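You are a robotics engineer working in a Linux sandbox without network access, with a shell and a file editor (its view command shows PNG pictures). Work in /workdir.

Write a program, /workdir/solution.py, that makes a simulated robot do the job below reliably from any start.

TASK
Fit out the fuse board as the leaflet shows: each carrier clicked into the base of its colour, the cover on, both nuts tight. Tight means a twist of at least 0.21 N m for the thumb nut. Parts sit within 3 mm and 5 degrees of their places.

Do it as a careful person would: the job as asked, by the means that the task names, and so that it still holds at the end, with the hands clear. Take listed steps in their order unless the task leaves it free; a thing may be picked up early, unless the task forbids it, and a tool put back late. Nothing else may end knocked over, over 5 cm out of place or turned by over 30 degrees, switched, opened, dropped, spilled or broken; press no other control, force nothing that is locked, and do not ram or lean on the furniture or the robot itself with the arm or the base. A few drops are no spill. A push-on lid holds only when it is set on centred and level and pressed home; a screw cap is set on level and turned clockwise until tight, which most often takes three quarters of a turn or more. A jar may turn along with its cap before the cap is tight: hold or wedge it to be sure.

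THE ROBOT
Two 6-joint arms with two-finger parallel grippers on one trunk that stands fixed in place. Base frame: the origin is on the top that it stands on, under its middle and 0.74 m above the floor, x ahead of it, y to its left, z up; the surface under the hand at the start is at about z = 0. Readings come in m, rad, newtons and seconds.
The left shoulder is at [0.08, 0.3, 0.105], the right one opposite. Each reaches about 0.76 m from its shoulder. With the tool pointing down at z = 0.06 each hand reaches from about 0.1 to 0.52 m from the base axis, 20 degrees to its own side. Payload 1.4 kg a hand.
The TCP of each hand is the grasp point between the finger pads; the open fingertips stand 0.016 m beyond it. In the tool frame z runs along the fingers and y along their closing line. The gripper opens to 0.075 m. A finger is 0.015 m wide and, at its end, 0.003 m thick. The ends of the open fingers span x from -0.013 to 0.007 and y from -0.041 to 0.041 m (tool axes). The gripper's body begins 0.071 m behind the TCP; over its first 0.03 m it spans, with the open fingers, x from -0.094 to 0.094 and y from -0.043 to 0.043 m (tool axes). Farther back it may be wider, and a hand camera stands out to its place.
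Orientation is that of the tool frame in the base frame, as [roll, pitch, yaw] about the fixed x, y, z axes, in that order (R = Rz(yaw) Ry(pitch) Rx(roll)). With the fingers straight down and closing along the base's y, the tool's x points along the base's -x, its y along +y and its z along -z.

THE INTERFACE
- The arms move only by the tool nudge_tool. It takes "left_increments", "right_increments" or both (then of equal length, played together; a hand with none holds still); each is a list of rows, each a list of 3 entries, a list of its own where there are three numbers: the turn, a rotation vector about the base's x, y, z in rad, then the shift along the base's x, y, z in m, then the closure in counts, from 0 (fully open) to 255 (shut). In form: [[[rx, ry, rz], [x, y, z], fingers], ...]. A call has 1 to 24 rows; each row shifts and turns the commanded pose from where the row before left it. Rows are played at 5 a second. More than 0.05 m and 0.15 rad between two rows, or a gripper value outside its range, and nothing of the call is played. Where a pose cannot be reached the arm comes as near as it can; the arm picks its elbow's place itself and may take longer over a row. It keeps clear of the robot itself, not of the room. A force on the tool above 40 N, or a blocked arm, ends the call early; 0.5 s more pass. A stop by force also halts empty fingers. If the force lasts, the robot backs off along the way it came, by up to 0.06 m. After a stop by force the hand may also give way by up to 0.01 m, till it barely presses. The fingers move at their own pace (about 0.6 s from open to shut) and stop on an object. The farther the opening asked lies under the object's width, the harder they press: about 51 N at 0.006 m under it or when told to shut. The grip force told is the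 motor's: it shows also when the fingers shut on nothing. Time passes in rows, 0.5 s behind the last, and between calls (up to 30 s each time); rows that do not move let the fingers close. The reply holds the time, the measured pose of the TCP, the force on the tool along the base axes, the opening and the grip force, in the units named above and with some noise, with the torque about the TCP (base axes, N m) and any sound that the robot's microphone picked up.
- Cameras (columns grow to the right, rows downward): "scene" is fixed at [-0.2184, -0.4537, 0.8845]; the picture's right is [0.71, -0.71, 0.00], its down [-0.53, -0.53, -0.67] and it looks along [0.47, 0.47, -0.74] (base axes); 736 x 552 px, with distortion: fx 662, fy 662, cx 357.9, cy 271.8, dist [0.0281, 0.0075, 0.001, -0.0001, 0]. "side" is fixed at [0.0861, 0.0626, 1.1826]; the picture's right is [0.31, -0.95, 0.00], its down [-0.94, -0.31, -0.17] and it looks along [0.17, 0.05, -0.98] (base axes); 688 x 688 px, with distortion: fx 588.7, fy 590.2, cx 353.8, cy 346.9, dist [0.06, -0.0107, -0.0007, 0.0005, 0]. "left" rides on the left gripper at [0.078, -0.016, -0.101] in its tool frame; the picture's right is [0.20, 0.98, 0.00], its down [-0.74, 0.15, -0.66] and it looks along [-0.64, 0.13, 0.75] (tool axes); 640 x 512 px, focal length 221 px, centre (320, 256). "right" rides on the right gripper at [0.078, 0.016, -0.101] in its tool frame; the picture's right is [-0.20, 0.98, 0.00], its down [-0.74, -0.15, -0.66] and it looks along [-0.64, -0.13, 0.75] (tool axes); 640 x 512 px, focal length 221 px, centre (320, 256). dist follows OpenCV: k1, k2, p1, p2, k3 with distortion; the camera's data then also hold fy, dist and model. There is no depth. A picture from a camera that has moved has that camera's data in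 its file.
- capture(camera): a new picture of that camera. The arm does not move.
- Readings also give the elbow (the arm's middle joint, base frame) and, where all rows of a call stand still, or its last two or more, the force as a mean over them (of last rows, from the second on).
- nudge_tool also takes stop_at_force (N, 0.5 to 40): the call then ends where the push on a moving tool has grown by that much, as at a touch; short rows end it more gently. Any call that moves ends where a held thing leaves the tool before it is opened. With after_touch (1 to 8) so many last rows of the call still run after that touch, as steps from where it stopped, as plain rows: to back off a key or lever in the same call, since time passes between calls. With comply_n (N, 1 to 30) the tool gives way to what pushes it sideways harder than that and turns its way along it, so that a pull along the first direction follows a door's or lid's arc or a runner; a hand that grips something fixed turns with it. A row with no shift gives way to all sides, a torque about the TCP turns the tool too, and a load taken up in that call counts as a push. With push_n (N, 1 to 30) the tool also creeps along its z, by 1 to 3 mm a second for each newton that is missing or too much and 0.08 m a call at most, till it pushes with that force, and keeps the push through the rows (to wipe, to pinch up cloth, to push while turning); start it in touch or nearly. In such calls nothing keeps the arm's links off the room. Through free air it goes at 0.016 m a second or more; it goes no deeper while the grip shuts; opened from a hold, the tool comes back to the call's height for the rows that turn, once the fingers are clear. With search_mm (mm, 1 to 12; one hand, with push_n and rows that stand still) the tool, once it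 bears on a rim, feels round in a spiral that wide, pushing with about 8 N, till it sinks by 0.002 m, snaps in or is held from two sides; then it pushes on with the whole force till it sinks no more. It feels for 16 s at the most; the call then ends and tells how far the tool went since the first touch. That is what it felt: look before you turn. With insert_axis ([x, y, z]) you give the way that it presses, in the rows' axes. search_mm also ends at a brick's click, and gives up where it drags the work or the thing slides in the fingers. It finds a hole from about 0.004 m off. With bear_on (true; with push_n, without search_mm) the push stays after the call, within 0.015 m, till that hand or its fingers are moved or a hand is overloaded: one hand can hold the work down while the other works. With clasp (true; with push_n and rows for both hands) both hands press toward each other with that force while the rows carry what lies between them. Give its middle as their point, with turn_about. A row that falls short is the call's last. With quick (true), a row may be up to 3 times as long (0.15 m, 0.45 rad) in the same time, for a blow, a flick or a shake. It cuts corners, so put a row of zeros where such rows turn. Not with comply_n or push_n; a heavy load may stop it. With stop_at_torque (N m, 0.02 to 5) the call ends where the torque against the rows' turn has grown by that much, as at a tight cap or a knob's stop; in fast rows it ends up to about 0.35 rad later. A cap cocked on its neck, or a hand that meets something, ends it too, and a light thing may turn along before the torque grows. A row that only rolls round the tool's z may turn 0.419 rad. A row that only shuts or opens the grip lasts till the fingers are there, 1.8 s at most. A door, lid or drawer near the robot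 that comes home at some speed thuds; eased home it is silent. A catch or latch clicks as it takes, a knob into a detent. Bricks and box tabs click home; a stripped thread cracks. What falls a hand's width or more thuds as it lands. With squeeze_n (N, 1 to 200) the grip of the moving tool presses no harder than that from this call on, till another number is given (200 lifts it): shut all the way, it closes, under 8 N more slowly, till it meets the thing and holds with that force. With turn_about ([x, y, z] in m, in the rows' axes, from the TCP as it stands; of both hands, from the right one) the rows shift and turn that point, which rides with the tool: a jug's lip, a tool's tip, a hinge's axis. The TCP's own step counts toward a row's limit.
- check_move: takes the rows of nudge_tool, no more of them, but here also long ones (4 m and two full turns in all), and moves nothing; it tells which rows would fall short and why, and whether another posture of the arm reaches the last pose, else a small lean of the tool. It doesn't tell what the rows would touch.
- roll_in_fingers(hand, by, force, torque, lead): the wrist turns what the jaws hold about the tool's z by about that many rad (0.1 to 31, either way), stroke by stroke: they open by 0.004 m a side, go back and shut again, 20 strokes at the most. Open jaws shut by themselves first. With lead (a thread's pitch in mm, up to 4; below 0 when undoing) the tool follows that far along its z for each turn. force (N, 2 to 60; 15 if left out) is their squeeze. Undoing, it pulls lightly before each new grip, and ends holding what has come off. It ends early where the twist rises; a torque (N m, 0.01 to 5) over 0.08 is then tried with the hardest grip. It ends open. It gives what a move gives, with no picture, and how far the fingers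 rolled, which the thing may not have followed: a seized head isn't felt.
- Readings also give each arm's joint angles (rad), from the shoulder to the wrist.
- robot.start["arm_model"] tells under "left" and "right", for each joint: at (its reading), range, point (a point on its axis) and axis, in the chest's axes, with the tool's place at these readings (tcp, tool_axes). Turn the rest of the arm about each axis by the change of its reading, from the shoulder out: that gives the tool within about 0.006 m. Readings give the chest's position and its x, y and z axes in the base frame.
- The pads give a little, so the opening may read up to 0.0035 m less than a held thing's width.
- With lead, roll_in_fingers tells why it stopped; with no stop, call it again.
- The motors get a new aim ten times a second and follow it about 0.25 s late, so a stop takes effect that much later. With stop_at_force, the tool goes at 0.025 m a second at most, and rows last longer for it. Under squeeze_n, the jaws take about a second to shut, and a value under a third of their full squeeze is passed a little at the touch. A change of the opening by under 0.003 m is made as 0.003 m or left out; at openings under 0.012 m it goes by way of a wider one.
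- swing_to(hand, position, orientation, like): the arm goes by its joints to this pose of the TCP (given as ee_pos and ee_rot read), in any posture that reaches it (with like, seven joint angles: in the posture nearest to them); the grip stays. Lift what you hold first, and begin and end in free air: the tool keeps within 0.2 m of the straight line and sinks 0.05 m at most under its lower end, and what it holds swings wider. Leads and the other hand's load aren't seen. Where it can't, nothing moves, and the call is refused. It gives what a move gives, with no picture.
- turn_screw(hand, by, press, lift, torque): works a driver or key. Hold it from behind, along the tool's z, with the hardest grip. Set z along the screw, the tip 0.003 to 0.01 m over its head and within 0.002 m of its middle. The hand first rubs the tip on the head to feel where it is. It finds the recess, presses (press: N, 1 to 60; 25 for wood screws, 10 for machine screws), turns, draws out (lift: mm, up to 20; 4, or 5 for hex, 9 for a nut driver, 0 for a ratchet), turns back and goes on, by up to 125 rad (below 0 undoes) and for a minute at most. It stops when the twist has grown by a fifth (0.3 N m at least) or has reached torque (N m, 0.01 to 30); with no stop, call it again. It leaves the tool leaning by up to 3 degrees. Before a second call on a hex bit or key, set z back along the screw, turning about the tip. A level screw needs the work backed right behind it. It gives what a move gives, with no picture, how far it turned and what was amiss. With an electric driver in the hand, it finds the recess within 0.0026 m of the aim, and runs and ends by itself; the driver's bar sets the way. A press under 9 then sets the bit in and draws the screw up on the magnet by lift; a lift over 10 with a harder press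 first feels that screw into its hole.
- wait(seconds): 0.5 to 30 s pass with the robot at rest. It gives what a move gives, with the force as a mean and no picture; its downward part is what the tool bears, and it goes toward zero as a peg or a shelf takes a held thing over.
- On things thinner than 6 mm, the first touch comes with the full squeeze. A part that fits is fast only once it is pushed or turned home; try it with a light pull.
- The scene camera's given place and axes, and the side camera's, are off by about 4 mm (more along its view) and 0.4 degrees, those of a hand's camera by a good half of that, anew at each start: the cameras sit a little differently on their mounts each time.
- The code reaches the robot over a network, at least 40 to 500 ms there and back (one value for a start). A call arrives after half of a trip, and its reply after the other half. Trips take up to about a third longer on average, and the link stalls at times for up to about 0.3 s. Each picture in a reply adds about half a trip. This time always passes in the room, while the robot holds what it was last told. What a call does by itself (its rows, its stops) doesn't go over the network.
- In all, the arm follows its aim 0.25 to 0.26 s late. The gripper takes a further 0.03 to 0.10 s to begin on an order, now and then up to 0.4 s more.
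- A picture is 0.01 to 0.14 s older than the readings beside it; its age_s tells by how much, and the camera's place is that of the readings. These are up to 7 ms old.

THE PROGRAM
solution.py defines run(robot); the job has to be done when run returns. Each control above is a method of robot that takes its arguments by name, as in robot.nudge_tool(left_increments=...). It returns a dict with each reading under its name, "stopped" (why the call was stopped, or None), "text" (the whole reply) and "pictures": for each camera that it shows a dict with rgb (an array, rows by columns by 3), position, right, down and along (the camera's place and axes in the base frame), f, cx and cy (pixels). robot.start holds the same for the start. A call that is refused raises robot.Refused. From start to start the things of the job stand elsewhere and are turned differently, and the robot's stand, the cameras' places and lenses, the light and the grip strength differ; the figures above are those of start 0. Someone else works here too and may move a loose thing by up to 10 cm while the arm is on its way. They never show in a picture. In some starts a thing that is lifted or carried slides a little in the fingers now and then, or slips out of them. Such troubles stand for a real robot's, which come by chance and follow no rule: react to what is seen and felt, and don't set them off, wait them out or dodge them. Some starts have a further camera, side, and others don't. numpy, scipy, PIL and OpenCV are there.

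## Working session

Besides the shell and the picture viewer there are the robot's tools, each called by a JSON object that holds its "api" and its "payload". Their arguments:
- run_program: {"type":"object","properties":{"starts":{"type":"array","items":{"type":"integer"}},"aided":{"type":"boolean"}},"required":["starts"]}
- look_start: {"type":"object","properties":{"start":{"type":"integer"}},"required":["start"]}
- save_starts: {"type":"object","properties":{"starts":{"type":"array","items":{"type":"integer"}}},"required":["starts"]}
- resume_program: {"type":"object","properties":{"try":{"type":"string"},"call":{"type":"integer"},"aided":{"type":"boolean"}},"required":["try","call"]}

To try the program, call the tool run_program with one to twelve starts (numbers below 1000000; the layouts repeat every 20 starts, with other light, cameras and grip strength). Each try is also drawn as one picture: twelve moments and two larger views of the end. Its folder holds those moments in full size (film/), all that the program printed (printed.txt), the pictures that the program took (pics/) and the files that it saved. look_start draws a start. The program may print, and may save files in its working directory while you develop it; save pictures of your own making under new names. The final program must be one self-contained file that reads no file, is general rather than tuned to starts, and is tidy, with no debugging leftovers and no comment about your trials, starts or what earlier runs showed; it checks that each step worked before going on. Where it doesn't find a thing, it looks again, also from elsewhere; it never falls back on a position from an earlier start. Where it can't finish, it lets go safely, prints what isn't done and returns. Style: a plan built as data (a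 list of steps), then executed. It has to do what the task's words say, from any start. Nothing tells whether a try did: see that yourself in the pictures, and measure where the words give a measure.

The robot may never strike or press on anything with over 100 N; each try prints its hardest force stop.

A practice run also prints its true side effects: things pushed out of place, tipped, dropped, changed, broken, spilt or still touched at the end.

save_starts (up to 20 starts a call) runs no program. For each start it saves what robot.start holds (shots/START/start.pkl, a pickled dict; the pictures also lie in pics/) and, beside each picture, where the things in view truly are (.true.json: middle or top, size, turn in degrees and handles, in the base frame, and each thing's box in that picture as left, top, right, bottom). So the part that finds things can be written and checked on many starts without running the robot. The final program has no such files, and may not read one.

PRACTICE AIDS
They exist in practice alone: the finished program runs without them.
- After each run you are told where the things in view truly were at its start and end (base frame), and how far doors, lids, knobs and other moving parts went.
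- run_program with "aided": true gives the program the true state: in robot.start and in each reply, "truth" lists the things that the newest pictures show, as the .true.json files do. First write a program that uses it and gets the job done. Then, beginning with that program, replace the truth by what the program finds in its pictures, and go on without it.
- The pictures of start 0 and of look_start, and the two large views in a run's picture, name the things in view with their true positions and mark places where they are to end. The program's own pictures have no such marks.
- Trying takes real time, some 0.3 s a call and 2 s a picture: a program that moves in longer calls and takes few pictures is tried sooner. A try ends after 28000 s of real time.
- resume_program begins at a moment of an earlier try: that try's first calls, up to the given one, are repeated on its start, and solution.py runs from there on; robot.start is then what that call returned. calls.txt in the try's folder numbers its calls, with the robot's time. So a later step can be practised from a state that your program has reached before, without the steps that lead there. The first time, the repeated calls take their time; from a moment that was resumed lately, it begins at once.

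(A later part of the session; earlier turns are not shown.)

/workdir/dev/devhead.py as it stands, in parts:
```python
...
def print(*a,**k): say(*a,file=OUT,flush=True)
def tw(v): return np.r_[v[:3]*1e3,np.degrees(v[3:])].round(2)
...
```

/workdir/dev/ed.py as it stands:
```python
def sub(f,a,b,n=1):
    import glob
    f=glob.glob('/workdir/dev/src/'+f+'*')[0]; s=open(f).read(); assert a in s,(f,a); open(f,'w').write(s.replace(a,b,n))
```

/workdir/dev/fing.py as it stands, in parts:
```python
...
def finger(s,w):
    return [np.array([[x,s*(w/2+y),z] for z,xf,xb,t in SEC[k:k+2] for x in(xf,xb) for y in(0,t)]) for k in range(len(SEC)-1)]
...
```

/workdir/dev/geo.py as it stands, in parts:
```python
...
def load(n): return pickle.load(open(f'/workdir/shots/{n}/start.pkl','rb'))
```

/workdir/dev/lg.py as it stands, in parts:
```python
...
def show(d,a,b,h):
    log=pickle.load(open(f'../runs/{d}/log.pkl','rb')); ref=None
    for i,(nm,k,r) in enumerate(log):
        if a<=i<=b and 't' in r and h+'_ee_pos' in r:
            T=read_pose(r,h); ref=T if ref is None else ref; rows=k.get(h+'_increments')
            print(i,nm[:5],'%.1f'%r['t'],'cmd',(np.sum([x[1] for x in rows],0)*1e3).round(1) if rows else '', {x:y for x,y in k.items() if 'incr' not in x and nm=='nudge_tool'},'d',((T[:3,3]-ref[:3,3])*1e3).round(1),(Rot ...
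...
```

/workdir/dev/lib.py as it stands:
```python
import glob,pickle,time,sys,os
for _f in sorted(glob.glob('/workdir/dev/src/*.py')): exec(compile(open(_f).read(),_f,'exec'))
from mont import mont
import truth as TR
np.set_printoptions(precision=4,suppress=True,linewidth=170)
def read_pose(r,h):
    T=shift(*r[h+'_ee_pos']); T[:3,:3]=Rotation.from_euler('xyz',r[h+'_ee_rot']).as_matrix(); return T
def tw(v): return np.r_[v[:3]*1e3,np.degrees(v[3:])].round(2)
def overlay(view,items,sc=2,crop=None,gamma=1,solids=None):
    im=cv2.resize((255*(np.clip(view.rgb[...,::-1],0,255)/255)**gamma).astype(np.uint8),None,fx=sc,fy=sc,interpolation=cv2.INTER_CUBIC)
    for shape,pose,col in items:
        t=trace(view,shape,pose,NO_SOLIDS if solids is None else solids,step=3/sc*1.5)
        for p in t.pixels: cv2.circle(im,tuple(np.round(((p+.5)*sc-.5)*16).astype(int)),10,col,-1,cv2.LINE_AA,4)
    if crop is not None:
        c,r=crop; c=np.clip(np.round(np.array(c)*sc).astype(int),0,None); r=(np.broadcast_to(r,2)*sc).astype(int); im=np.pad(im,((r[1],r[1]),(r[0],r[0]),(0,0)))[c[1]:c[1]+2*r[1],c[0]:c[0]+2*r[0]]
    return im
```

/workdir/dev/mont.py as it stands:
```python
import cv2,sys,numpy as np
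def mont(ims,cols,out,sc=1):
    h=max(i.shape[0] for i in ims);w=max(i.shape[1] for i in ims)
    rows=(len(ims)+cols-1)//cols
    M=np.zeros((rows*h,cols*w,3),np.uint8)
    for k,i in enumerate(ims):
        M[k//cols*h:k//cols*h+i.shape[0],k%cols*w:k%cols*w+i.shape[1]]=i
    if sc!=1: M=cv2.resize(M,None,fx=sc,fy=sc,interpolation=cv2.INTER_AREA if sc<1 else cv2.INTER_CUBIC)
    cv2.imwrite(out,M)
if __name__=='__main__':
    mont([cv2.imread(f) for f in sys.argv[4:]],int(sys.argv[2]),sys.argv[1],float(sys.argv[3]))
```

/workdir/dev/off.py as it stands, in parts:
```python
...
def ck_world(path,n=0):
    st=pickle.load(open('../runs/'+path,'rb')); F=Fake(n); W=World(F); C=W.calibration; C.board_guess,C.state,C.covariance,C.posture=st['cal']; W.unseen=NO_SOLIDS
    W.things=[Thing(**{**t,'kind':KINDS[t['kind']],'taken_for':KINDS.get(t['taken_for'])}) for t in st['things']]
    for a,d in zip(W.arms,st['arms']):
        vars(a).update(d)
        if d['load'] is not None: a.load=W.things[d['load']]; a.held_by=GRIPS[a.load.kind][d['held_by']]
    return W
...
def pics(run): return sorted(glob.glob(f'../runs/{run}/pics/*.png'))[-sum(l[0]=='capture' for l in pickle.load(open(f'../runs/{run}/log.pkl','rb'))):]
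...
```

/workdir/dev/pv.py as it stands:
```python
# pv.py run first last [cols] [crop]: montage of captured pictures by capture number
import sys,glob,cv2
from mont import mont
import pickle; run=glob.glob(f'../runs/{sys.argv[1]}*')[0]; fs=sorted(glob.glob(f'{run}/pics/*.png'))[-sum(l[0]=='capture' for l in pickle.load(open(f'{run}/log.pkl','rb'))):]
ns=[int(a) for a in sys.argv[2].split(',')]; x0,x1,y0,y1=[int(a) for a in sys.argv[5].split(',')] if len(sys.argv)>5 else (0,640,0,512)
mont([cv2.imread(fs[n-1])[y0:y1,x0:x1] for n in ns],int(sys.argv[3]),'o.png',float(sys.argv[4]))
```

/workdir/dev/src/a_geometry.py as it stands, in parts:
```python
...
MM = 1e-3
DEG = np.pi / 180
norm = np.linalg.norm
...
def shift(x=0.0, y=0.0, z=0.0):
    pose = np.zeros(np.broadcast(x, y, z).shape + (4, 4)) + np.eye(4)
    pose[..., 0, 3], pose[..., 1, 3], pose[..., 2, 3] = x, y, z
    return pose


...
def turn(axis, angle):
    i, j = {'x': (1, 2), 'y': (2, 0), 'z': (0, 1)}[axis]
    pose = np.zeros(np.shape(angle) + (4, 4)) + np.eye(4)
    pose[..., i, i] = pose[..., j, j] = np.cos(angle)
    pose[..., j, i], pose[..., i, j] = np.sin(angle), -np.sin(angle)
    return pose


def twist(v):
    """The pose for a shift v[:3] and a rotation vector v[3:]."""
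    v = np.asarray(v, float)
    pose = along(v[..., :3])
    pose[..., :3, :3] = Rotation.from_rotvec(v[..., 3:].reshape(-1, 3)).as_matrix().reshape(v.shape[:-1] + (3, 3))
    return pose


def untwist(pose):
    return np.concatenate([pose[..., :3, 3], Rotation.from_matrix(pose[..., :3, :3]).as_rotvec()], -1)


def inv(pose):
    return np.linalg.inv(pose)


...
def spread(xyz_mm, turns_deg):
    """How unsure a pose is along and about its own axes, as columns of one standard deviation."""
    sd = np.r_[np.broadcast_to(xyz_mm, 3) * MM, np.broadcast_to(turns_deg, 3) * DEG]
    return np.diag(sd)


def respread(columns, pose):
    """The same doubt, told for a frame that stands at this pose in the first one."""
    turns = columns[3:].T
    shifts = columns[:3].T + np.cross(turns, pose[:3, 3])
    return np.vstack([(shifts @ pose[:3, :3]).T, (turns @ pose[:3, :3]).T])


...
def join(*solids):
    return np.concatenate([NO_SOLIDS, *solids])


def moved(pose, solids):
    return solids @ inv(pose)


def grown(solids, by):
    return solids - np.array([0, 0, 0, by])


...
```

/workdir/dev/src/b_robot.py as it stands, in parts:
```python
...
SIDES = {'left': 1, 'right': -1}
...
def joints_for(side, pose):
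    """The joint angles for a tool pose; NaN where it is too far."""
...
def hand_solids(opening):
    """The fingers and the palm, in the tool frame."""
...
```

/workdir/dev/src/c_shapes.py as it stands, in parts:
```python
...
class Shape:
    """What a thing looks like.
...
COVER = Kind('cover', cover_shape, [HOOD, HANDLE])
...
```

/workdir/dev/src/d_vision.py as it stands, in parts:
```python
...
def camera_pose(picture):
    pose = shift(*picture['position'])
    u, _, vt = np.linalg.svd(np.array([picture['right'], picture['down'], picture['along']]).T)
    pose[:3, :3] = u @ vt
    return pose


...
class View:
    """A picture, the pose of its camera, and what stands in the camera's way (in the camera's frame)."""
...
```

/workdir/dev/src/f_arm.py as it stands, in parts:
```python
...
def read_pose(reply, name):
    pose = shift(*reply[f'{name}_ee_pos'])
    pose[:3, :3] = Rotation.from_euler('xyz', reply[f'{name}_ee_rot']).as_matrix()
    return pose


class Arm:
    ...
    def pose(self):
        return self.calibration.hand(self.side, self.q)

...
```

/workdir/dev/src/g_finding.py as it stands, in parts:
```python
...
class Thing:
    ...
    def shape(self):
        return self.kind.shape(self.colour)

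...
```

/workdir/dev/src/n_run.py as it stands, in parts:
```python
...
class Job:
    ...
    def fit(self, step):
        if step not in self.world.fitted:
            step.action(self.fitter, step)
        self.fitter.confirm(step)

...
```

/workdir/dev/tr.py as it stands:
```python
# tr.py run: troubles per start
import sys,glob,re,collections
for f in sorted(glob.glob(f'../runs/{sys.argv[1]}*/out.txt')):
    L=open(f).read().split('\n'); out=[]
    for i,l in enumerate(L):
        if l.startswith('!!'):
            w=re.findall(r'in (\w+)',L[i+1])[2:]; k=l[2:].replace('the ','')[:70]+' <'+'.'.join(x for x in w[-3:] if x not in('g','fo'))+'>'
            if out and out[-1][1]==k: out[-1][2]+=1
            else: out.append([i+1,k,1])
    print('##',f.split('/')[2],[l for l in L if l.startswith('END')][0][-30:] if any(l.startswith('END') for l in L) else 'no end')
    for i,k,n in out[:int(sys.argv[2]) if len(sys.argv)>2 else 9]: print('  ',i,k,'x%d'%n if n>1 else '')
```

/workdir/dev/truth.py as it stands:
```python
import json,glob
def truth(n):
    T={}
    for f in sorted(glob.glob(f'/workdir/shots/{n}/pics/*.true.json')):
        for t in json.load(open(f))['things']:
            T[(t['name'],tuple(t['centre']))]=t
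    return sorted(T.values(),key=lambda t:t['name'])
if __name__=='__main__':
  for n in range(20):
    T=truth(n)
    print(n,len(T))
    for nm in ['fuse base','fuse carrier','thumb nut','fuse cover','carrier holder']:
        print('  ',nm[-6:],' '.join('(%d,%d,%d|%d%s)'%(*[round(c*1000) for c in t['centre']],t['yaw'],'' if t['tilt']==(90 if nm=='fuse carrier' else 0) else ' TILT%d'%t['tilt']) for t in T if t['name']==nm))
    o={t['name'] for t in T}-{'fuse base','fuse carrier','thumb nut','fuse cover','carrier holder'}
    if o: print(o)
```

```bash
cd /workdir/dev; cp -r src src_bak2; cat ed.py; python - <<'E'
from ed import sub
sub('c_','''# Bases and carriers: x runs''','''def fingers_shape(opening):
    """The outlines of both fingers, as the hand's own camera sees them."""
    outline = np.array([(6.3, 22.8, -48), (6.3, 14.4, -28), (6.1, 7.5, -11), (5.6, 3.1, 16.4), (5.6, 0.3, 16.4),
                        (-6.3, 0.3, 16.4), (-28.1, 0.3, -11), (-39.9, 0.3, -43)]) * MM + (0, opening / 2, 0)
    return Shape(np.array([(a, b, (1, 0, 0), (-1, 0, 0)) for finger in (outline, outline * (1, -1, 1))
                           for a, b in zip(finger, finger[1:])]))


# Bases and carriers: x runs''')
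sub('f_','''        self.mount = inv(self.aim) @ camera_pose(robot.start['pictures'][name])
''','''        self.mount = self.find_mount(robot.start['pictures'][name])
''')
sub('f_','''    def solids(self, q=None):''','''    def find_mount(self, picture):
        """The camera's pose on the tool: as it is given, corrected by where the fingers show."""
        given = inv(self.aim) @ camera_pose(picture)
        fingers = fit(View(picture, given), fingers_shape(self.opening), np.eye(4), spread(2.3, 0.25))
        return inv(fingers.pose) @ given if fingers.support > 0.6 else given

    def solids(self, q=None):''')
E
python tr.py 034 14
```

```text
def sub(f,a,b,n=1):
    import glob
    f=glob.glob('/workdir/dev/src/'+f+'*')[0]; s=open(f).read(); assert a in s,(f,a); open(f,'w').write(s.replace(a,b,n))
## 034_start201 END [] cpu 463.61893077
   15 white base: white base is not where it was <take.pick_up.close_in> 
   25 white base: left hand was stopped <pick_up.lift.run_free> 
   201 cover: cover is not where it was <take.pick_up.close_in> 
   205 cover: cover is not where it was <take.pick_up.inspect> 
   224 left nut: nut is not where it was <take.pick_up.close_in> 
   246 right nut: nut is not where it was <take.pick_up.inspect> 
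## 034_start202 ck carrier'] cpu 535.553486743
   90 red carrier: it does not sit right <confirm> 
   101 red carrier: red carrier is not seen in hand <pick_up.measure_hold> 
   103 red carrier: red carrier is not seen in hand <hand_over.measure_hold> 
   108 red carrier: fingers did not shut on red carrier <go_on.hand_over.close_in> 
   113 red carrier: fingers do not get round red carrier <go_on.hand_over.close_in> 
   173 black carrier: right hand was stopped <close_in.move.run_free> x5
   229 cover: cover is not where it was <take.pick_up.inspect> x2
## 034_start203 END [] cpu 472.799370462
   63 blue base: blue base is not where it was <take.pick_up.close_in> 
   185 cover: cover is not where it was <take.pick_up.inspect> x2
## 034_start204 END [] cpu 368.124341877
   81 white carrier: white carrier is not where it was <take.pick_up.close_in> 
   87 white carrier: right hand was stopped <close_in.move.run_free> 
   191 cover: hand was stopped <seat.enter.work_in> 
   194 cover: it cannot be fitted as it is held <seat.enter.hover> x2
## 034_start205 END [] cpu 377.409214439
   16 white base: left hand was stopped <pick_up.lift.run_free> 
   95 white carrier: white carrier is not where it was <take.pick_up.close_in> 
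   187 cover: left hand was stopped <travel.glide.run_free> 
   213 left nut: right hand was stopped <close_in.move.run_free> 
   232 left nut: it does not sit right <confirm> 
   250 right nut: nut is not where it was <take.pick_up.inspect> 
## 034_start206  right nut'] cpu 389.820599185
   29 yellow base: yellow base is not where it was <take.pick_up.close_in> 
   103 white carrier: white carrier is not where it was <take.pick_up.inspect> 
   208 cover: cover is not seen in hand <pick_up.measure_hold> 
   211 cover: cover is not seen in hand <sight.measure_hold> x3
   221 cover: cover is not where it was <take.pick_up.close_in> 
## 034_start207  right nut'] cpu 100.392491428
   26 white base: it does not go in <seat.enter> 
   29 white base: it cannot be fitted as it is held <seat.enter.hover> x2
   34 white base: there is no place for white base <fetch.go_on.put_down> x2
   38 yellow base: there is no place for white base <fetch.go_on.put_down> x5
   48 green base: there is no place for white base <fetch.go_on.put_down> x5
   58 black base: there is no place for white base <fetch.go_on.put_down> x5
   68 blue base: there is no place for white base <fetch.go_on.put_down> x5
   78 red carrier: there is no place for white base <fetch.go_on.put_down> x5
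   88 cover: there is no place for white base <fetch.go_on.put_down> x5
   98 back: there is no place for white base <put_down> x5
## 034_start208  right nut'] cpu 377.244471629
   141 black carrier: black carrier is not where it was <take.pick_up.close_in> 
   188 cover: cover is not where it was <take.pick_up.close_in> 
   200 cover: cover is not seen in hand <sight.measure_hold> x3
   208 cover: there is no place for cover <fetch.go_on.put_down> 
   210 back: there is no place for cover <put_down> x5
## 034_start210 e right nut'] cpu 441.67882491
   20 white base: white base is not seen in hand <sight.measure_hold> 
   23 white base: it cannot be fitted as it is held <seat.enter.hover> x2
   141 green carrier: green carrier is not where it was <take.pick_up.close_in> 
   204 cover: cover is not where it was <take.pick_up.close_in> x2
   217 cover: cover is not where it was <take.pick_up.inspect> x2
   230 cover: fingers did not shut on cover <take.pick_up.close_in> 
## 034_start215  right nut'] cpu 267.780306372
   157 black carrier: it cannot be fitted as it is held <click.enter.hover> x3
   165 black carrier: there is no place for black carrier <fetch.go_on.put_down> x2
   169 blue carrier: there is no place for black carrier <fetch.go_on.put_down> x5
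   179 cover: there is no place for black carrier <fetch.go_on.put_down> x5
   189 back: there is no place for black carrier <put_down> x5
```

```bash
cd /workdir/runs; for s in 206:203,228 208:184,210 210:200,240; do n=${s%:*}; echo "#### $n"; sed -n "${s#*:}p" 034_start$n/out.txt | grep -v '^  *<\|line [0-9]' | cut -c1-210; done
```

```text
#### 206
  loca 671#158 bf0 s0.70 c1.00 n847 [0.4009 0.3133 0.0001] cover [0.395, 0.32, 0.032] y0.0 t0
  meas 676#159 bf0 63/63/63 hold [-0.55  0.23  0.83 -0.27 -0.05  0.07] w59.6 rel [-143.1  371.1   23.4] cover [0.393, 0.32, 0.055] y0.0 t1
  meas 679#160 bf1 59/59/59 hold [-0.38 -0.07  0.54 -0.49 -0.19  0.19] w59.6 rel [-255.    39.9   33.3] cover [0.278, -0.011, 0.066] y-72.0 t1
  pick cover [ 0.282 -0.018  0.   ] rs42:0.73
  loca 690#162 bf1 s0.58 c0.63 n871 [ 0.273  -0.0222  0.0057] cover [0.281, -0.018, 0.032] y-72.0 t0
!!the cover: the cover is not seen in the hand
== the cover t=1445 call 698 cpu 361
!!the cover: the cover is not seen in the hand
== the cover t=1460 call 704 cpu 367
!!the cover: the cover is not seen in the hand
== the cover t=1472 call 710 cpu 372
!!the cover: the cover is not seen in the hand
  pick cover [ 0.277 -0.05   0.   ] rs54:0.61
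  loca 727#169 bf1 s0.47 c0.58 n831 [ 0.2794 -0.0488  0.0015] cover [0.288, -0.043, 0.032] y-82.0 t0
!!the cover: the cover is not where it was
END ['the cover', 'the left nut', 'the right nut', 'tightening the left nut', 'tightening the right nut'] cpu 389.820599185
#### 208
  offs 1.1 1.4 0.4
== the cover t=1132 call 597 cpu 338
  pick cover [ 0.364  0.541 -0.004] ls36:0.71
  loca 605#149 bf0 s0.51 c0.84 n896 [0.3631 0.539  0.0011] cover [0.36, 0.542, 0.032] y-36.0 t0
!!the cover: the cover is not where it was
== the cover t=1153 call 607 cpu 345
  pick cover [ 0.364  0.541 -0.002] ls54:0.61
  loca 615#152 bf0 s0.56 c0.77 n831 [0.3625 0.5349 0.0016] cover [0.36, 0.542, 0.032] y-36.0 t0
  meas 623#153 bf0 59/43/47 hold [ 1.39  0.54  0.62  0.02 -0.24  0.43] w59.4 rel [-188.7  431.7   18.8] cover [0.352, 0.535, 0.049] y-37.0 t3
== the cover t=1179 call 623 cpu 357
  meas 626#154 bf0 56/32/60 hold [-25.81  -1.77  -7.26   1.32  14.63   2.02] w59.2 rel [-14.5   0.3 137.1] cover [0.53, 0.101, 0.14] y-89.0 t2
  meas 629#155 bf0 35/56/56 hold [-29.02  -1.55   2.95  -0.22  23.36   0.68] w59.2 rel [ 3.2 -6.2 89.1] cover [0.54, 0.093, 0.098] y-89.0 t7
  offs 13.8 45.8 7.3
  meas 638#156 bf0 30/30/54 hold [-15.11  -2.6    8.8   -1.78  22.82   1.83] w59.4 rel [14.5 -3.6 74.8] rrier [0.533, 0.081, 0.062] y-90.0 t0
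  offs 10.4 29.8 4.7
!!the cover: the cover is not seen in the hand
== the cover t=1226 call 650 cpu 369
!!the cover: the cover is not seen in the hand
== the cover t=1233 call 655 cpu 370
!!the cover: the cover is not seen in the hand
!!the cover: there is no place for the cover
!!back: there is no place for the cover
#### 210
  meas 668#157 bf0 44/58/59 hold [-0.89  3.8   0.75  0.13  1.96 -0.21] w59.3 rel [-138.7  367.1   20.4] cover [0.399, 0.367, 0.053] y-2.0 t1
  meas 671#158 bf1 59/59/61 hold [-1.59 -0.13  1.42  0.18  2.28 -0.19] w59.3 rel [-276.8   16.1   31.7] cover [0.256, 0.013, 0.065] y-82.0 t3
  pick cover [ 0.263 -0.002  0.   ] rs48:0.67
  loca 682#160 bf1 s0.41 c0.73 n808 [ 0.2715  0.0023 -0.0014] cover [0.259, 0.007, 0.032] y-83.0 t0
!!the cover: the cover is not where it was
== the cover t=1321 call 684 cpu 349
  pick cover [ 0.264 -0.001 -0.001] ls54:0.61
  loca 693#163 bf1 s0.50 c0.73 n800 [ 0.2557 -0.003   0.0047] cover [0.259, 0.007, 0.032] y-83.0 t0
!!the cover: the cover is not where it was
== the cover t=1347 call 695 cpu 358
  pick cover [ 0.263  0.    -0.   ] rs12:0.66
  loca 704#166 bf1 s0.74 c0.94 n862 [ 0.2628  0.0003 -0.0004] cover [0.259, 0.007, 0.032] y-83.0 t0
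  meas 712#167 bf1 70/72/72 hold [-0.96  0.5   0.36  0.58 -0.01  0.14] w59.5 rel [-276.5    3.2   22.4] cover [0.256, 0.002, 0.055] y-83.0 t2
  meas 714#168 bf1 72/72/73 hold [-1.05  0.11  0.56  0.42  0.03  0.13] w59.5 rel [-247.7   12.5   36. ] cover [0.284, 0.011, 0.069] y-105.0 t1
  pick cover [0.293 0.008 0.   ] rs48:0.67
!!the cover: the cover is not where it was
== the cover t=1422 call 723 cpu 396
  pick cover [ 0.291  0.004 -0.001] ls54:0.61
!!the cover: the cover is not where it was
== the cover t=1447 call 731 cpu 406
  pick cover [0.291 0.005 0.   ] ls18:0.66
  loca 739#174 bf1 s0.68 c0.92 n873 [0.29   0.0043 0.0009] cover [0.287, 0.013, 0.032] y-105.0 t0
  meas 745#175 bf1 63/67/67 hold [ 0.51  0.23  1.02 -0.54 -0.13 -0.  ] w59.5 rel [-248.6   16.3   23.2] cover [0.285, 0.019, 0.054] y-105.0 t2
  meas 747#176 bf1 69/66/66 hold [ 0.15 -0.39  2.27 -0.35 -0.01  0.06] w59.5 rel [-244.7   -2.3   34.2] cover [0.286, 0.001, 0.067] y-73.0 t1
  pick cover [ 0.292 -0.015  0.   ] rs60:0.55
  loca 757#178 bf1 s0.58 c0.76 n749 [ 0.2781 -0.007   0.0051] cover [0.286, -0.002, 0.032] y-73.0 t0
!!the cover: the fingers did not shut on the cover
END ['the cover', 'the left nut', 'the right nut', 'tightening the left nut', 'tightening the right nut'] cpu 441.67882491
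```

```bash
cd /workdir/dev; python pv.py 034_start206 162,163,165,169 2 1.0; cp o.png o1.png; python pv.py 034_start208 149,153,154,155 2 1.0; cp o.png o2.png
```

```text
(no output)
```

View /workdir/dev/o1.png

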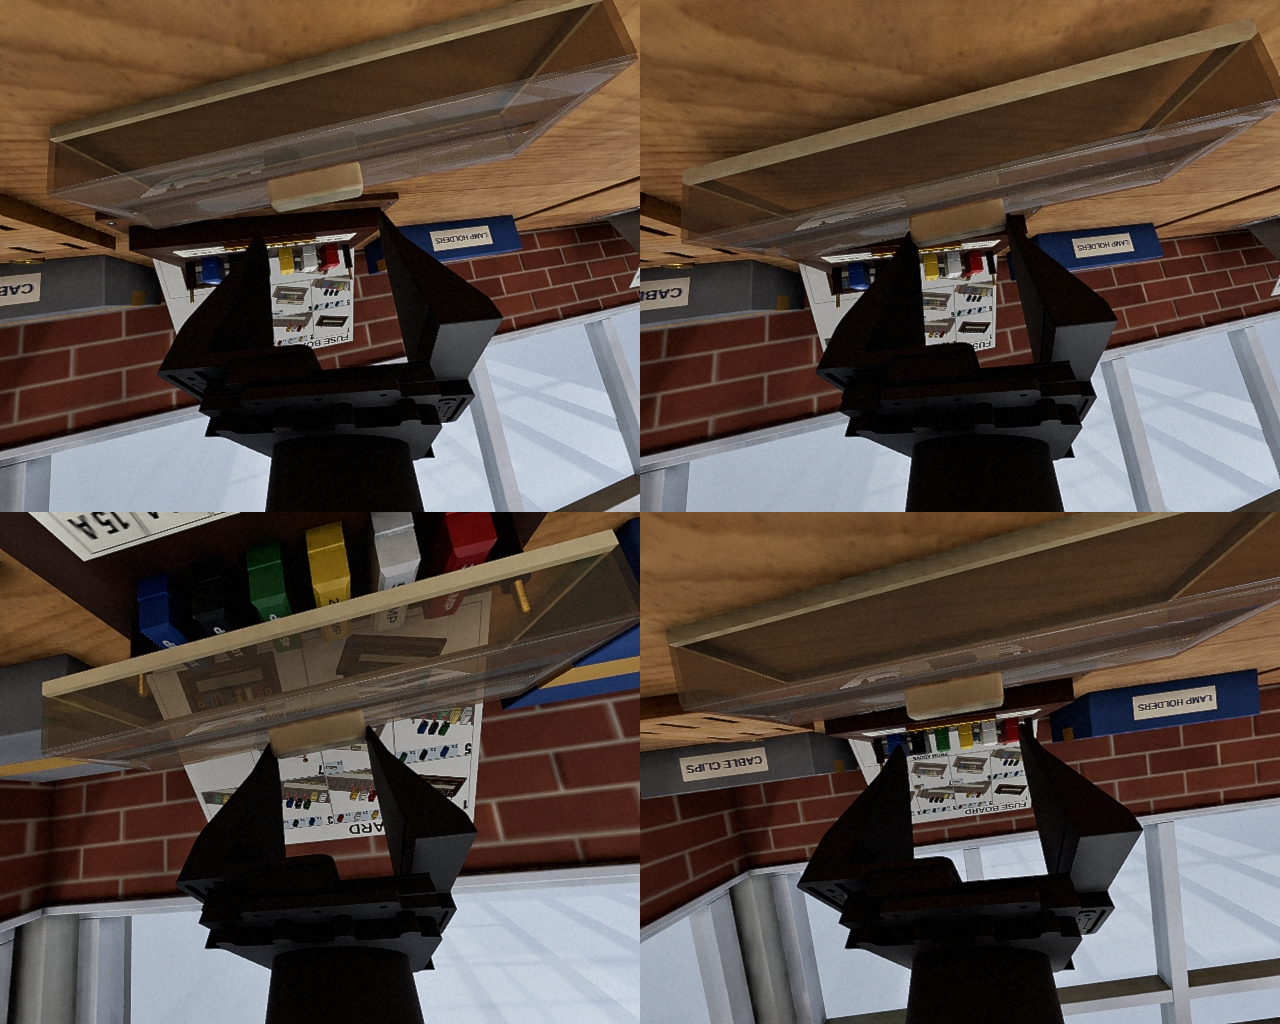

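View /workdir/dev/o2.png

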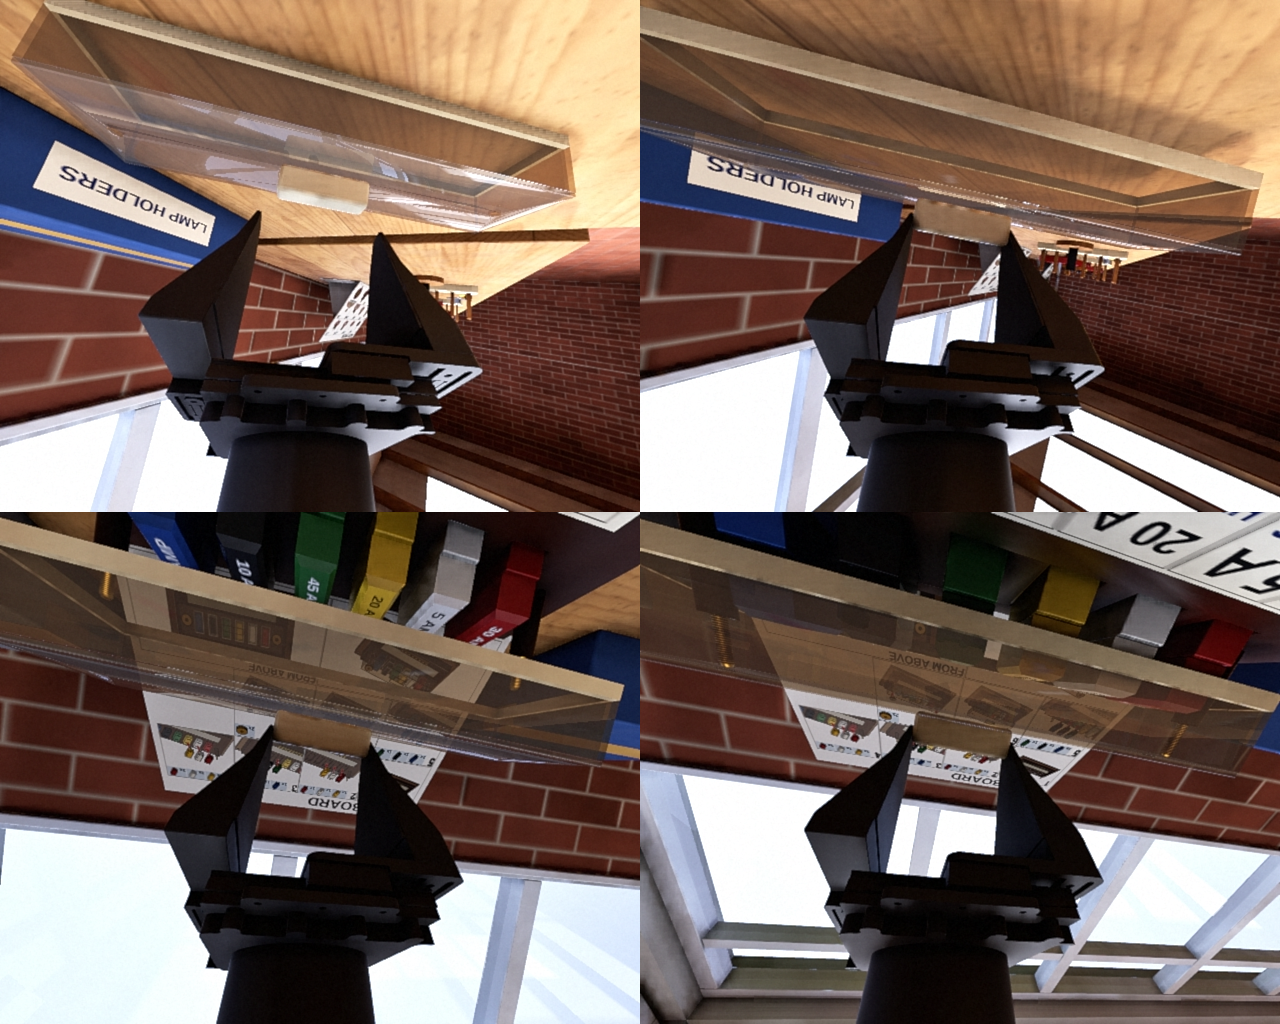

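```bash
cd /workdir/dev; cat > cv0.py <<'E'
exec(open('off.py').read())
import re
S=[]
for run in sorted(glob.glob('../runs/034*')):
    run=run.split('/')[-1]; L=open(f'../runs/{run}/out.txt').read()
    m=re.findall(r'== the cover t=\d+ call (\d+)',L)
    if not m or run[-3:] in('207','215'): continue
    e=re.findall(r'== the left nut t=\d+ call (\d+)',L); n0=int(m[0]); n1=int(e[0]) if e else 10**6
    log=[l for l in pickle.load(open(f'../runs/{run}/log.pkl','rb')) if 'refused' not in l[2]]; fs=pics(run); st=log[0][2]
    mounts={}
    for h in SIDES:
        M=inv(read_pose(st,h))@camera_pose(st['pictures'][h]); f=fit(View({**st['pictures'][h],'rgb':cv2.imread(f'../runs/{run}/pics/000_{h}.png')[...,::-1]},M),fingers_shape(st[h+'_width']),np.eye(4),spread(2.3,.25)); mounts[h]=(M,f.pose,f.support)
    print(run,[(tw(untwist(v[1]))[:3],round(v[2],2)) for v in mounts.values()])
    cks=sorted(int(x) for x in m+e[:1]); n=0
    for i,l in enumerate(log):
        if 'left_ee_pos' in l[2]: r=l[2]
        if l[0]!='capture': continue
        n+=1
        if not n0<i<=n1: continue
        W=ck_world(f'{run}/ck_{max(c for c in cks if c<i)}.pkl'); h=l[1]['camera']; a=W.arms[h=='right']
        for b in W.arms: b.reply=r; b.q=joints_for(b.side,read_pose(r,b.name))
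        T=l[2].get('truth'); T=T['things'] if isinstance(T,dict) else T; t=[x for x in T if 'cover' in x['name']]
        if not t: continue
        M,D,_=mounts[h]
        S.append(dict(run=run[-3:],n=n,h=h,file=fs[n-1],pic=l[2]['pictures'][h],tool=a.pose@D,mount=inv(D)@M,w=a.opening,force=r[h+'_gripper_force'],t=t[0],board=W.board,q=a.q))
pickle.dump(S,open('cv.pkl','wb')); print(len(S)); print(S[0]['t'])
E
python cv0.py
```

```text
034_start201 [(array([ 3.  ,  1.32, -0.33]), np.float64(0.75)), (array([-3.29, -1.05, -1.06]), np.float64(0.87))]
034_start202 [(array([0.23, 2.57, 1.37]), np.float64(0.87)), (array([ 1.64,  2.37, -0.84]), np.float64(0.8))]
034_start203 [(array([-0.19, -1.94, -0.39]), np.float64(0.85)), (array([-0.26, -0.54,  2.75]), np.float64(0.87))]
034_start204 [(array([2.16, 0.01, 0.71]), np.float64(0.86)), (array([ 1.09, -0.1 , -2.56]), np.float64(0.84))]
034_start205 [(array([ 1.83,  3.59, -2.25]), np.float64(0.85)), (array([ 0.03,  0.03, -1.13]), np.float64(0.83))]
034_start206 [(array([ 0.41,  1.12, -1.38]), np.float64(0.86)), (array([-0.79, -2.5 ,  3.03]), np.float64(0.84))]
034_start208 [(array([-0.74,  0.78,  3.73]), np.float64(0.83)), (array([ 0.99,  0.16, -0.71]), np.float64(0.86))]
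034_start210 [(array([-3.73,  4.01, -0.07]), np.float64(0.86)), (array([ 2.45, -1.66, -4.36]), np.float64(0.86))]
144
{'name': 'fuse cover', 'centre': [0.34, 0.53, 0.032], 'size': [0.3, 0.074, 0.064], 'yaw': 162.0, 'tilt': 0, 'foot_top_z': [0.0, 0.064]}
```

```bash
cd /workdir/dev; cat > cv1.py <<'E'
exec(open('lib.py').read())
S=pickle.load(open('cv.pkl','rb'))
def vw(s):
    own=moved(inv(s['mount']),grown(hand_solids(s['w']),2*MM))
    return View({**s['pic'],'rgb':cv2.imread(s['file'])[...,::-1]},s['tool']@s['mount'],own)
def tp(s): c=s['t']['centre']; return shift(c[0],c[1],c[2]-.032)@turn('z',s['t']['yaw']*DEG)
def get(run,n): return next(s for s in S if s['run']==run and s['n']==n)
E
cat > t.py <<'E'
exec(open('cv1.py').read())
ims=[]
for k in (('206',162),('206',165),('208',149),('208',154)):
    s=get(*k); v=vw(s); sh=COVER.shape('cream'); sh0=replace(sh,colour=None)
    fs=[fit(v,sh0,tp(s)@twist(np.random.randn(6)*(.003,.003,.003,.01,.01,.01)),spread(5,2)) for _ in range(6)]
    f=max(fs,key=lambda f:f.support); print([round(x.support,2) for x in fs],tw(untwist(inv(tp(s))@f.pose)))
    ims.append(overlay(v,[(sh,f.pose,(0,0,255))],sc=2,gamma=.7)[:560])
mont(ims,1,'o.png',1)
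E
python t.py
```

```text
[np.float64(0.73), np.float64(0.78), np.float64(0.79), np.float64(0.73), np.float64(0.73), np.float64(0.73)] [ 2.57 -1.69  0.06  0.27  0.66 -1.65]
[np.float64(0.67), np.float64(0.66), np.float64(0.69), np.float64(0.69), np.float64(0.7), np.float64(0.69)] [ 9.64  2.46 -5.19 -1.85 -3.34 -2.59]
[np.float64(0.74), np.float64(0.68), np.float64(0.73), np.float64(0.78), np.float64(0.73), np.float64(0.78)] [ 2.82  3.3  -1.96  0.72  2.01  0.18]
[np.float64(0.64), np.float64(0.64), np.float64(0.67), np.float64(0.66), np.float64(0.66), np.float64(0.68)] [-0.15  5.44 -0.38 -1.38  1.33 -0.62]
```

View /workdir/dev/o.png

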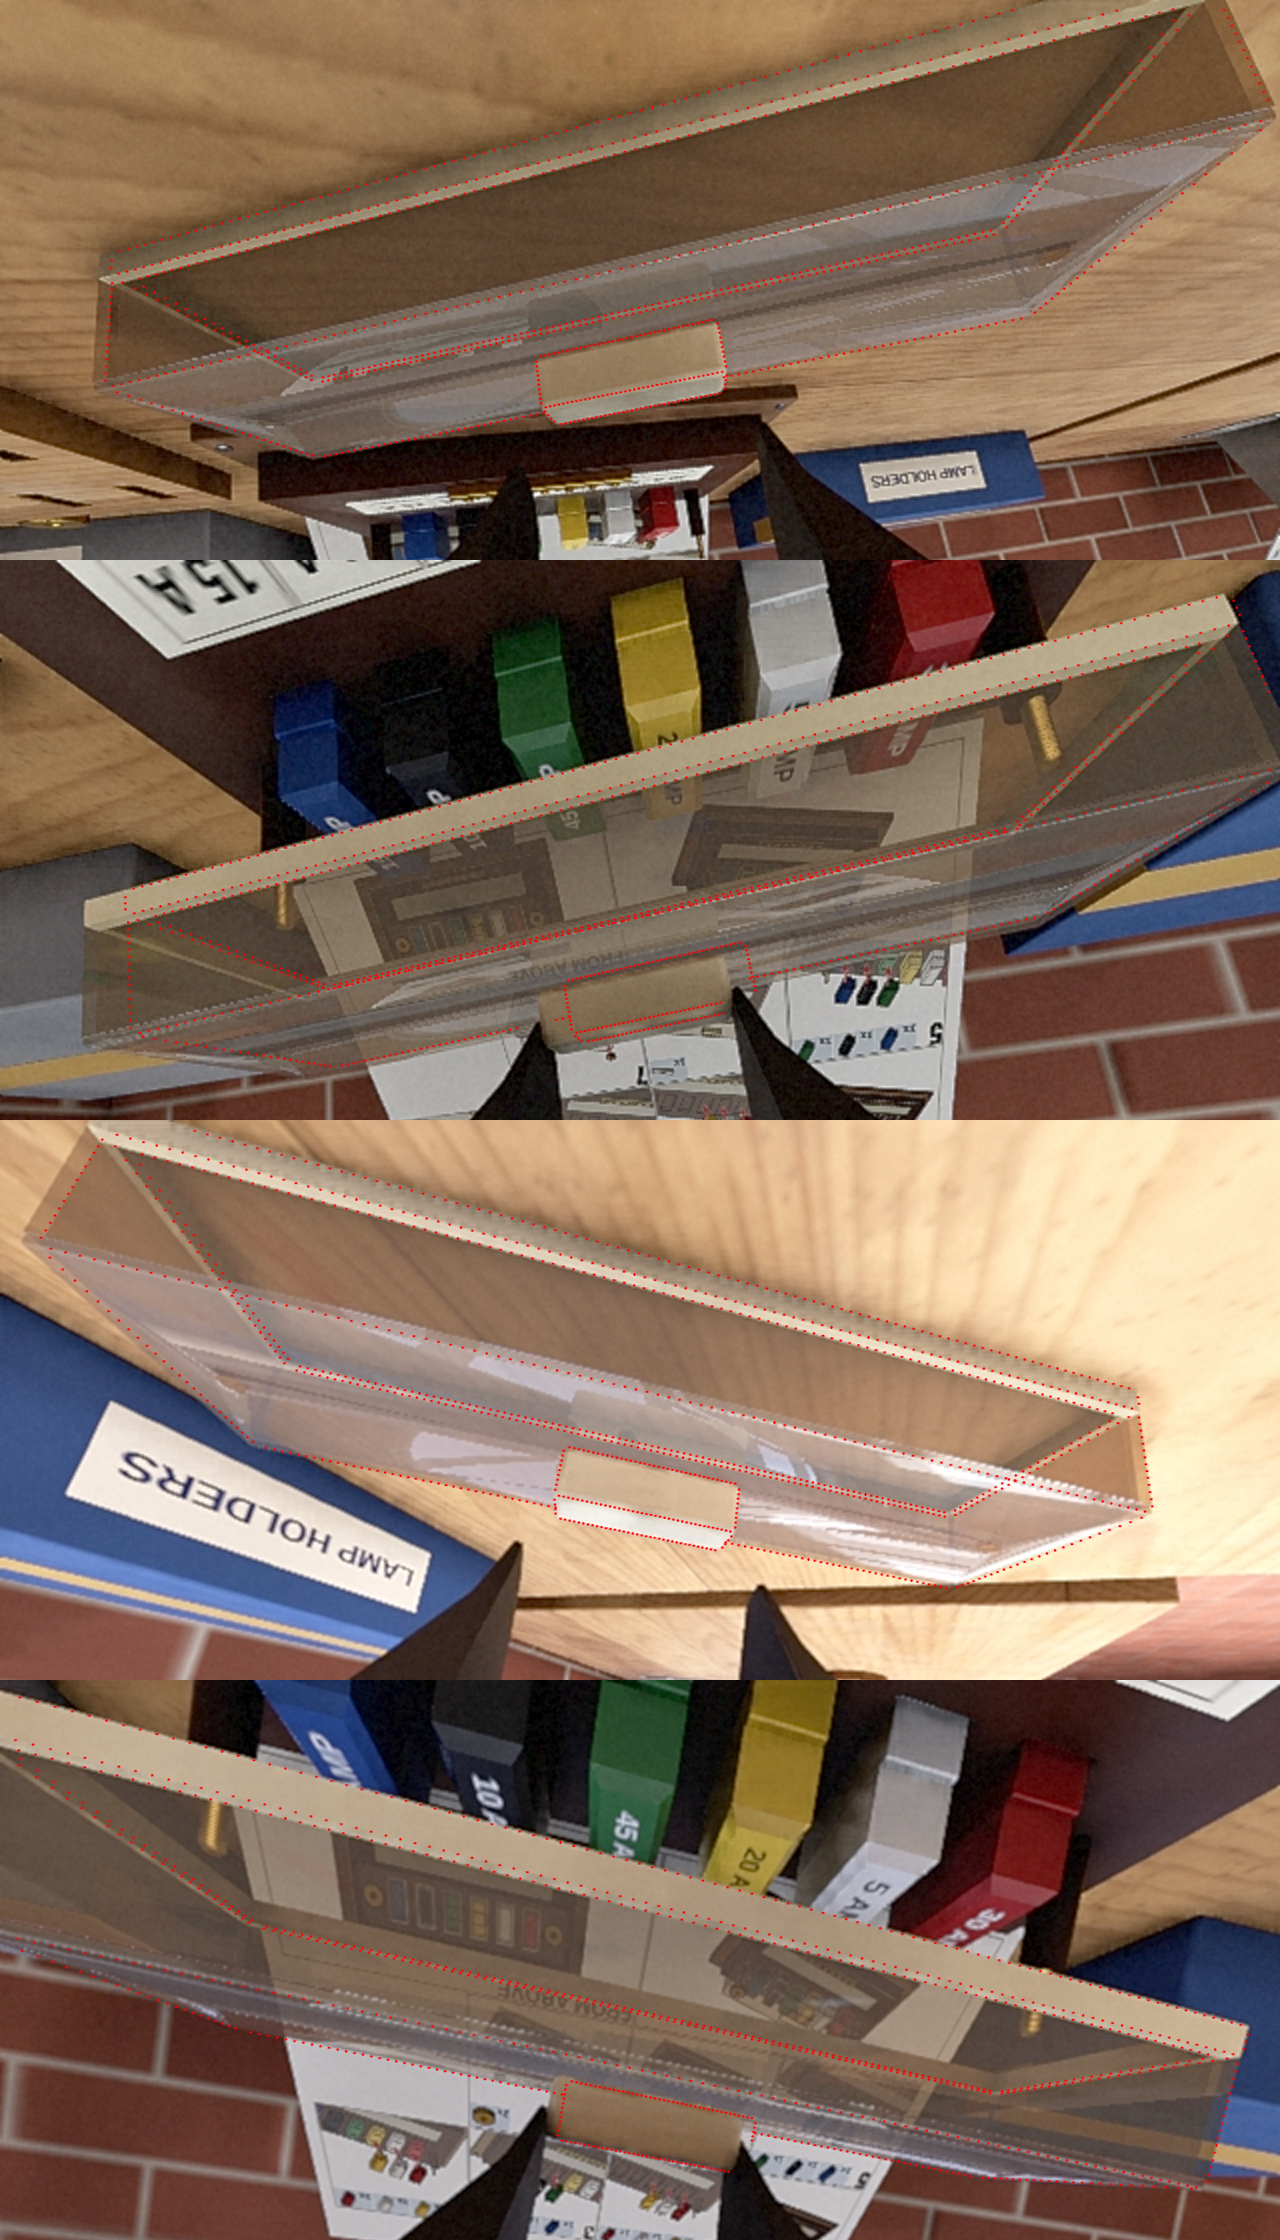

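```bash
cd /workdir/runs; for n in 201 202 203 204 205; do echo "#### $n"; awk '/== the cover/{p=1} /== the left nut/{p=0} /^END/{p=0} p' 034_start$n/out.txt | grep -v 'line [0-9]\|== the\|loca' | cut -c1-150 | tail -n 11; done
```

```text
#### 201
  pick cover [ 0.35   0.53  -0.004] ls48:0.67
!!the cover: the cover is not where it was
  pick cover [ 0.351  0.531 -0.001] ls12:0.85
  meas 704#178 bf0 67/67/65 hold [-0.13 -0.08 -1.02 -0.29 -0.35 -0.19] w59.5 rel [-147.1  432.9   24.4] cover [0.337, 0.529, 0.057] y162.0 t1
  meas 708#179 bf1 64/64/64 hold [-0.03 -0.1  -1.02 -0.26 -0.4  -0.17] w59.5 rel [-274.4  -26.4   38.2] cover [0.209, 0.073, 0.069] y68.0 t1
  pick cover [0.21  0.067 0.   ] ls30:0.86
  meas 723#182 bf1 64/44/36 hold [ 0.61  1.32 -0.74  0.17 -0.   -0.08] w59.7 rel [-277.9  -24.1   23.9] cover [0.205, 0.075, 0.056] y68.0 t2
  meas 726#183 bf1 63/56/40 hold [ 0.56  1.31 -0.64  0.19  0.09 -0.07] w59.7 rel [ -1.7  -0.  113.3] cover [0.481, 0.099, 0.146] y90.0 t1
  meas 729#184 bf1 63/36/38 hold [ 0.49  1.33 -0.51  0.19  0.17 -0.06] w59.7 rel [-0.6  0.5 61.4] rrier [0.483, 0.081, 0.062] y-91.0 t0
  offs 1.4 -0.5 0.5
  offs 1.0 -0.5 0.8
#### 202
!!the cover: the cover is not where it was
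  pick cover [ 0.323  0.274 -0.001] ls0:0.51
  meas 724#166 bf0 68/70/71 hold [ 0.17  1.6   0.73 -0.07 -0.28 -0.05] w59.5 rel [-128.2  332.5   26.7] cover [0.305, 0.279, 0.058] y-3.0 t0
  meas 726#167 bf1 73/72/72 hold [-0.19  0.55  0.65 -0.42  0.11 -0.1 ] w59.5 rel [-137.7  373.4   40. ] cover [0.295, 0.324, 0.071] y88.0 t1
  pick cover [0.313 0.318 0.   ] ls42:0.67
  meas 741#170 bf0 70/46/48 hold [ 0.01  2.02  2.   -0.22 -0.65  0.2 ] w59.5 rel [-147.5  380.9   25.9] cover [0.288, 0.329, 0.055] y89.0 t2
  meas 744#171 bf1 70/35/37 hold [ 0.11  2.05  2.01 -0.24 -0.78  0.2 ] w59.5 rel [ -4.7   2.  113.3] cover [0.429, -0.049, 0.145] y90.0 t2
  meas 747#172 bf1 68/55/52 hold [ 0.02  2.13  2.75  0.13 -0.92  0.29] w59.5 rel [-0.5 -3.2 65.8] rrier [0.433, -0.069, 0.062] y90.0 t0
  offs 1.0 0.5 0.3
  offs 2.5 3.2 1.1
  offs 2.4 -3.0 0.9
#### 203
  pick cover [ 0.372  0.273 -0.001] rs60:0.27
!!the cover: the cover is not where it was
  pick cover [ 0.372  0.274 -0.002] ls-6:0.51
  meas 634#151 bf0 64/63/41 hold [ 0.94 -1.65 -2.06 -0.33 -0.77 -0.12] w59.7 rel [-127.9  384.5   24.1] cover [0.357, 0.286, 0.056] y3.0 t1
  meas 639#152 bf0 65/68/48 hold [ 0.43 -1.14 -2.33 -0.15 -0.21 -0.03] w59.7 rel [-289.9   92.3   35.7] cover [0.19, -0.006, 0.066] y95.0 t1
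  pick cover [ 0.2   -0.015  0.   ] rs30:0.86
  meas 655#155 bf1 68/68/48 hold [ 0.16 -0.03  0.76  0.08  0.16  0.08] w59.7 rel [-294.4   85.8   25.1] cover [0.189, -0.013, 0.056] y95.0 t1
  meas 658#156 bf1 71/51/40 hold [-0.09 -0.02  0.94  0.07  0.49  0.07] w59.7 rel [ -4.6  -0.8 116.4] cover [0.479, -0.101, 0.149] y90.0 t1
  meas 661#157 bf1 67/68/46 hold [-0.16  0.03  1.09  0.08  0.62  0.07] w59.7 rel [-1.9 -0.6 65.3] rrier [0.483, -0.119, 0.062] y90.0 t0
  offs 2.2 -0.2 0.5
  offs 1.2 1.1 0.4
#### 204
   [597 1118s] left hand out of reach, approached as far as the arm can: row 1 (row 1: joint 4 at its end (1 is at the shoulder); short by 0.005 m and
!!the cover: the hand was stopped
!!the cover: it cannot be fitted as it is held
!!the cover: it cannot be fitted as it is held
  meas 611#142 bf1 53/52/64 hold [-0.82  0.63 10.62 -0.15 -1.3   0.07] w59.3 rel [-247.5  147.8   38.1] cover [0.192, 0.196, 0.074] y-86.0 t17
  pick cover [0.233 0.198 0.   ] ls30:0.86
  meas 625#145 bf1 61/70/48 hold [-1.32  0.36  4.53 -2.17  1.14 -0.33] w59.5 rel [-219.7  157.5   24.4] cover [0.213, 0.206, 0.057] y-87.0 t2
  meas 628#146 bf1 66/73/50 hold [-1.2   0.4   2.98 -1.54  1.41 -0.11] w59.5 rel [ -6.4  -0.4 114.5] cover [0.427, 0.049, 0.147] y-91.0 t2
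  meas 631#147 bf1 66/47/53 hold [-1.44 -0.11  3.68 -0.49  1.48  0.1 ] w59.5 rel [ 0.2  0.1 64.9] rrier [0.433, 0.031, 0.062] y-90.0 t0
  offs 1.8 3.1 1.5
  offs 1.3 0.1 0.8
#### 205
  meas 605#146 bf1 73/45/51 hold [ 1.41  0.53  3.37 -0.41 -1.13  0.11] w59.5 rel [-0.8  1.2 70.7] rrier [0.433, 0.02, 0.062] y-91.0 t0
  offs 3.7 19.2 2.1
  meas 613#147 bf1 72/41/50 hold [ 1.43  0.54  3.35 -0.41 -1.12  0.12] w59.5 rel [ 1.   0.  71.7] rrier [0.433, 0.02, 0.062] y-91.0 t0
  offs 7.3 19.1 2.0
  meas 621#148 bf1 73/44/47 hold [ 1.4   0.42  3.38 -0.46 -1.02  0.1 ] w59.5 rel [-0.5  0.6 70.4] rrier [0.433, 0.02, 0.062] y-91.0 t0
  offs 2.7 19.2 2.2
  meas 630#149 bf1 74/46/49 hold [ 1.42  0.74  3.34 -0.39 -1.05  0.12] w59.5 rel [-0.2  1.3 72.3] rrier [0.433, 0.02, 0.062] y-91.0 t0
  offs 5.3 19.5 1.6
  meas 638#150 bf1 72/37/52 hold [ 1.45  0.59  3.29 -0.44 -0.99  0.14] w59.5 rel [ 0.3 -0.9 71. ] rrier [0.433, 0.02, 0.062] y-91.0 t0
  offs 1.1 -1.3 0.3
  offs 1.0 -0.2 0.4
```

```bash
cd /workdir/dev; cat > cv2.py <<'E'
exec(open('cv1.py').read())
sh=COVER.shape('cream'); sh0=replace(sh,colour=None); rng=np.random.default_rng(0)
def held(s): return s['force']>5 and abs(s['w']-.0595)<.003
for s in S:
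    v=vw(s); P=tp(s)
    if held(s):
        H=inv(s['tool'])@P@shift(z=.055)@turn('z',90*DEG)
        if H[1,1]<0: H=H@turn('z',np.pi)
        a=np.arctan2(H[0,2],H[2,2]); H=shift(0,0,.010)@turn('y',a)@turn('z',-90*DEG)@shift(z=-.055)
        D=respread(spread((3,1,3),(.5,4,.5)),H); P=s['tool']@H
    else: D=spread((6,6,4),(1.2,1.2,1.5))
    fs=[fit(v,sh0,P@twist(D@rng.normal(size=6)*(k>0)),D) for k in range(6)]
    f=max(fs,key=lambda f:f.support); s['ref']=f.pose; s['sup']=f.support; s['cnt']=f.count; s['held']=held(s)
    s['pitch']=np.arccos(-s['tool'][2,2])/DEG; s['dist']=norm(f.pose[:3,3]-v.pose[:3,3])
    print(s['run'],s['n'],'H' if s['held'] else '-','%.0f d%.2f'%(s['pitch'],s['dist']),f.count,' '.join('%.0f'%(100*x.support) for x in fs),end=' | ',flush=True)
pickle.dump(S,open('cv.pkl','wb'))
E
time python cv2.py | fold -w 220
```

```text
Traceback (most recent call last):
  File "/workdir/dev/cv2.py", line 1, in <module>
    exec(open('cv1.py').read())
    ~~~~^^^^^^^^^^^^^^^^^^^^^^^
  File "<string>", line 1, in <module>
  File "<string>", line 2, in <module>
  File "/workdir/dev/src/a_geometry.py", line 11, in <module>
    import cv2
  File "/workdir/dev/cv2.py", line 5, in <module>
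    v=vw(s); P=tp(s)
  File "<string>", line 5, in vw
AttributeError: module 'cv2' has no attribute 'imread' (consider renaming '/workdir/dev/cv2.py' if it has the same name as a library you intended to import). Did you mean: 'spread'?

real	0m2.056s
user	0m1.346s
sys	0m0.117s
```

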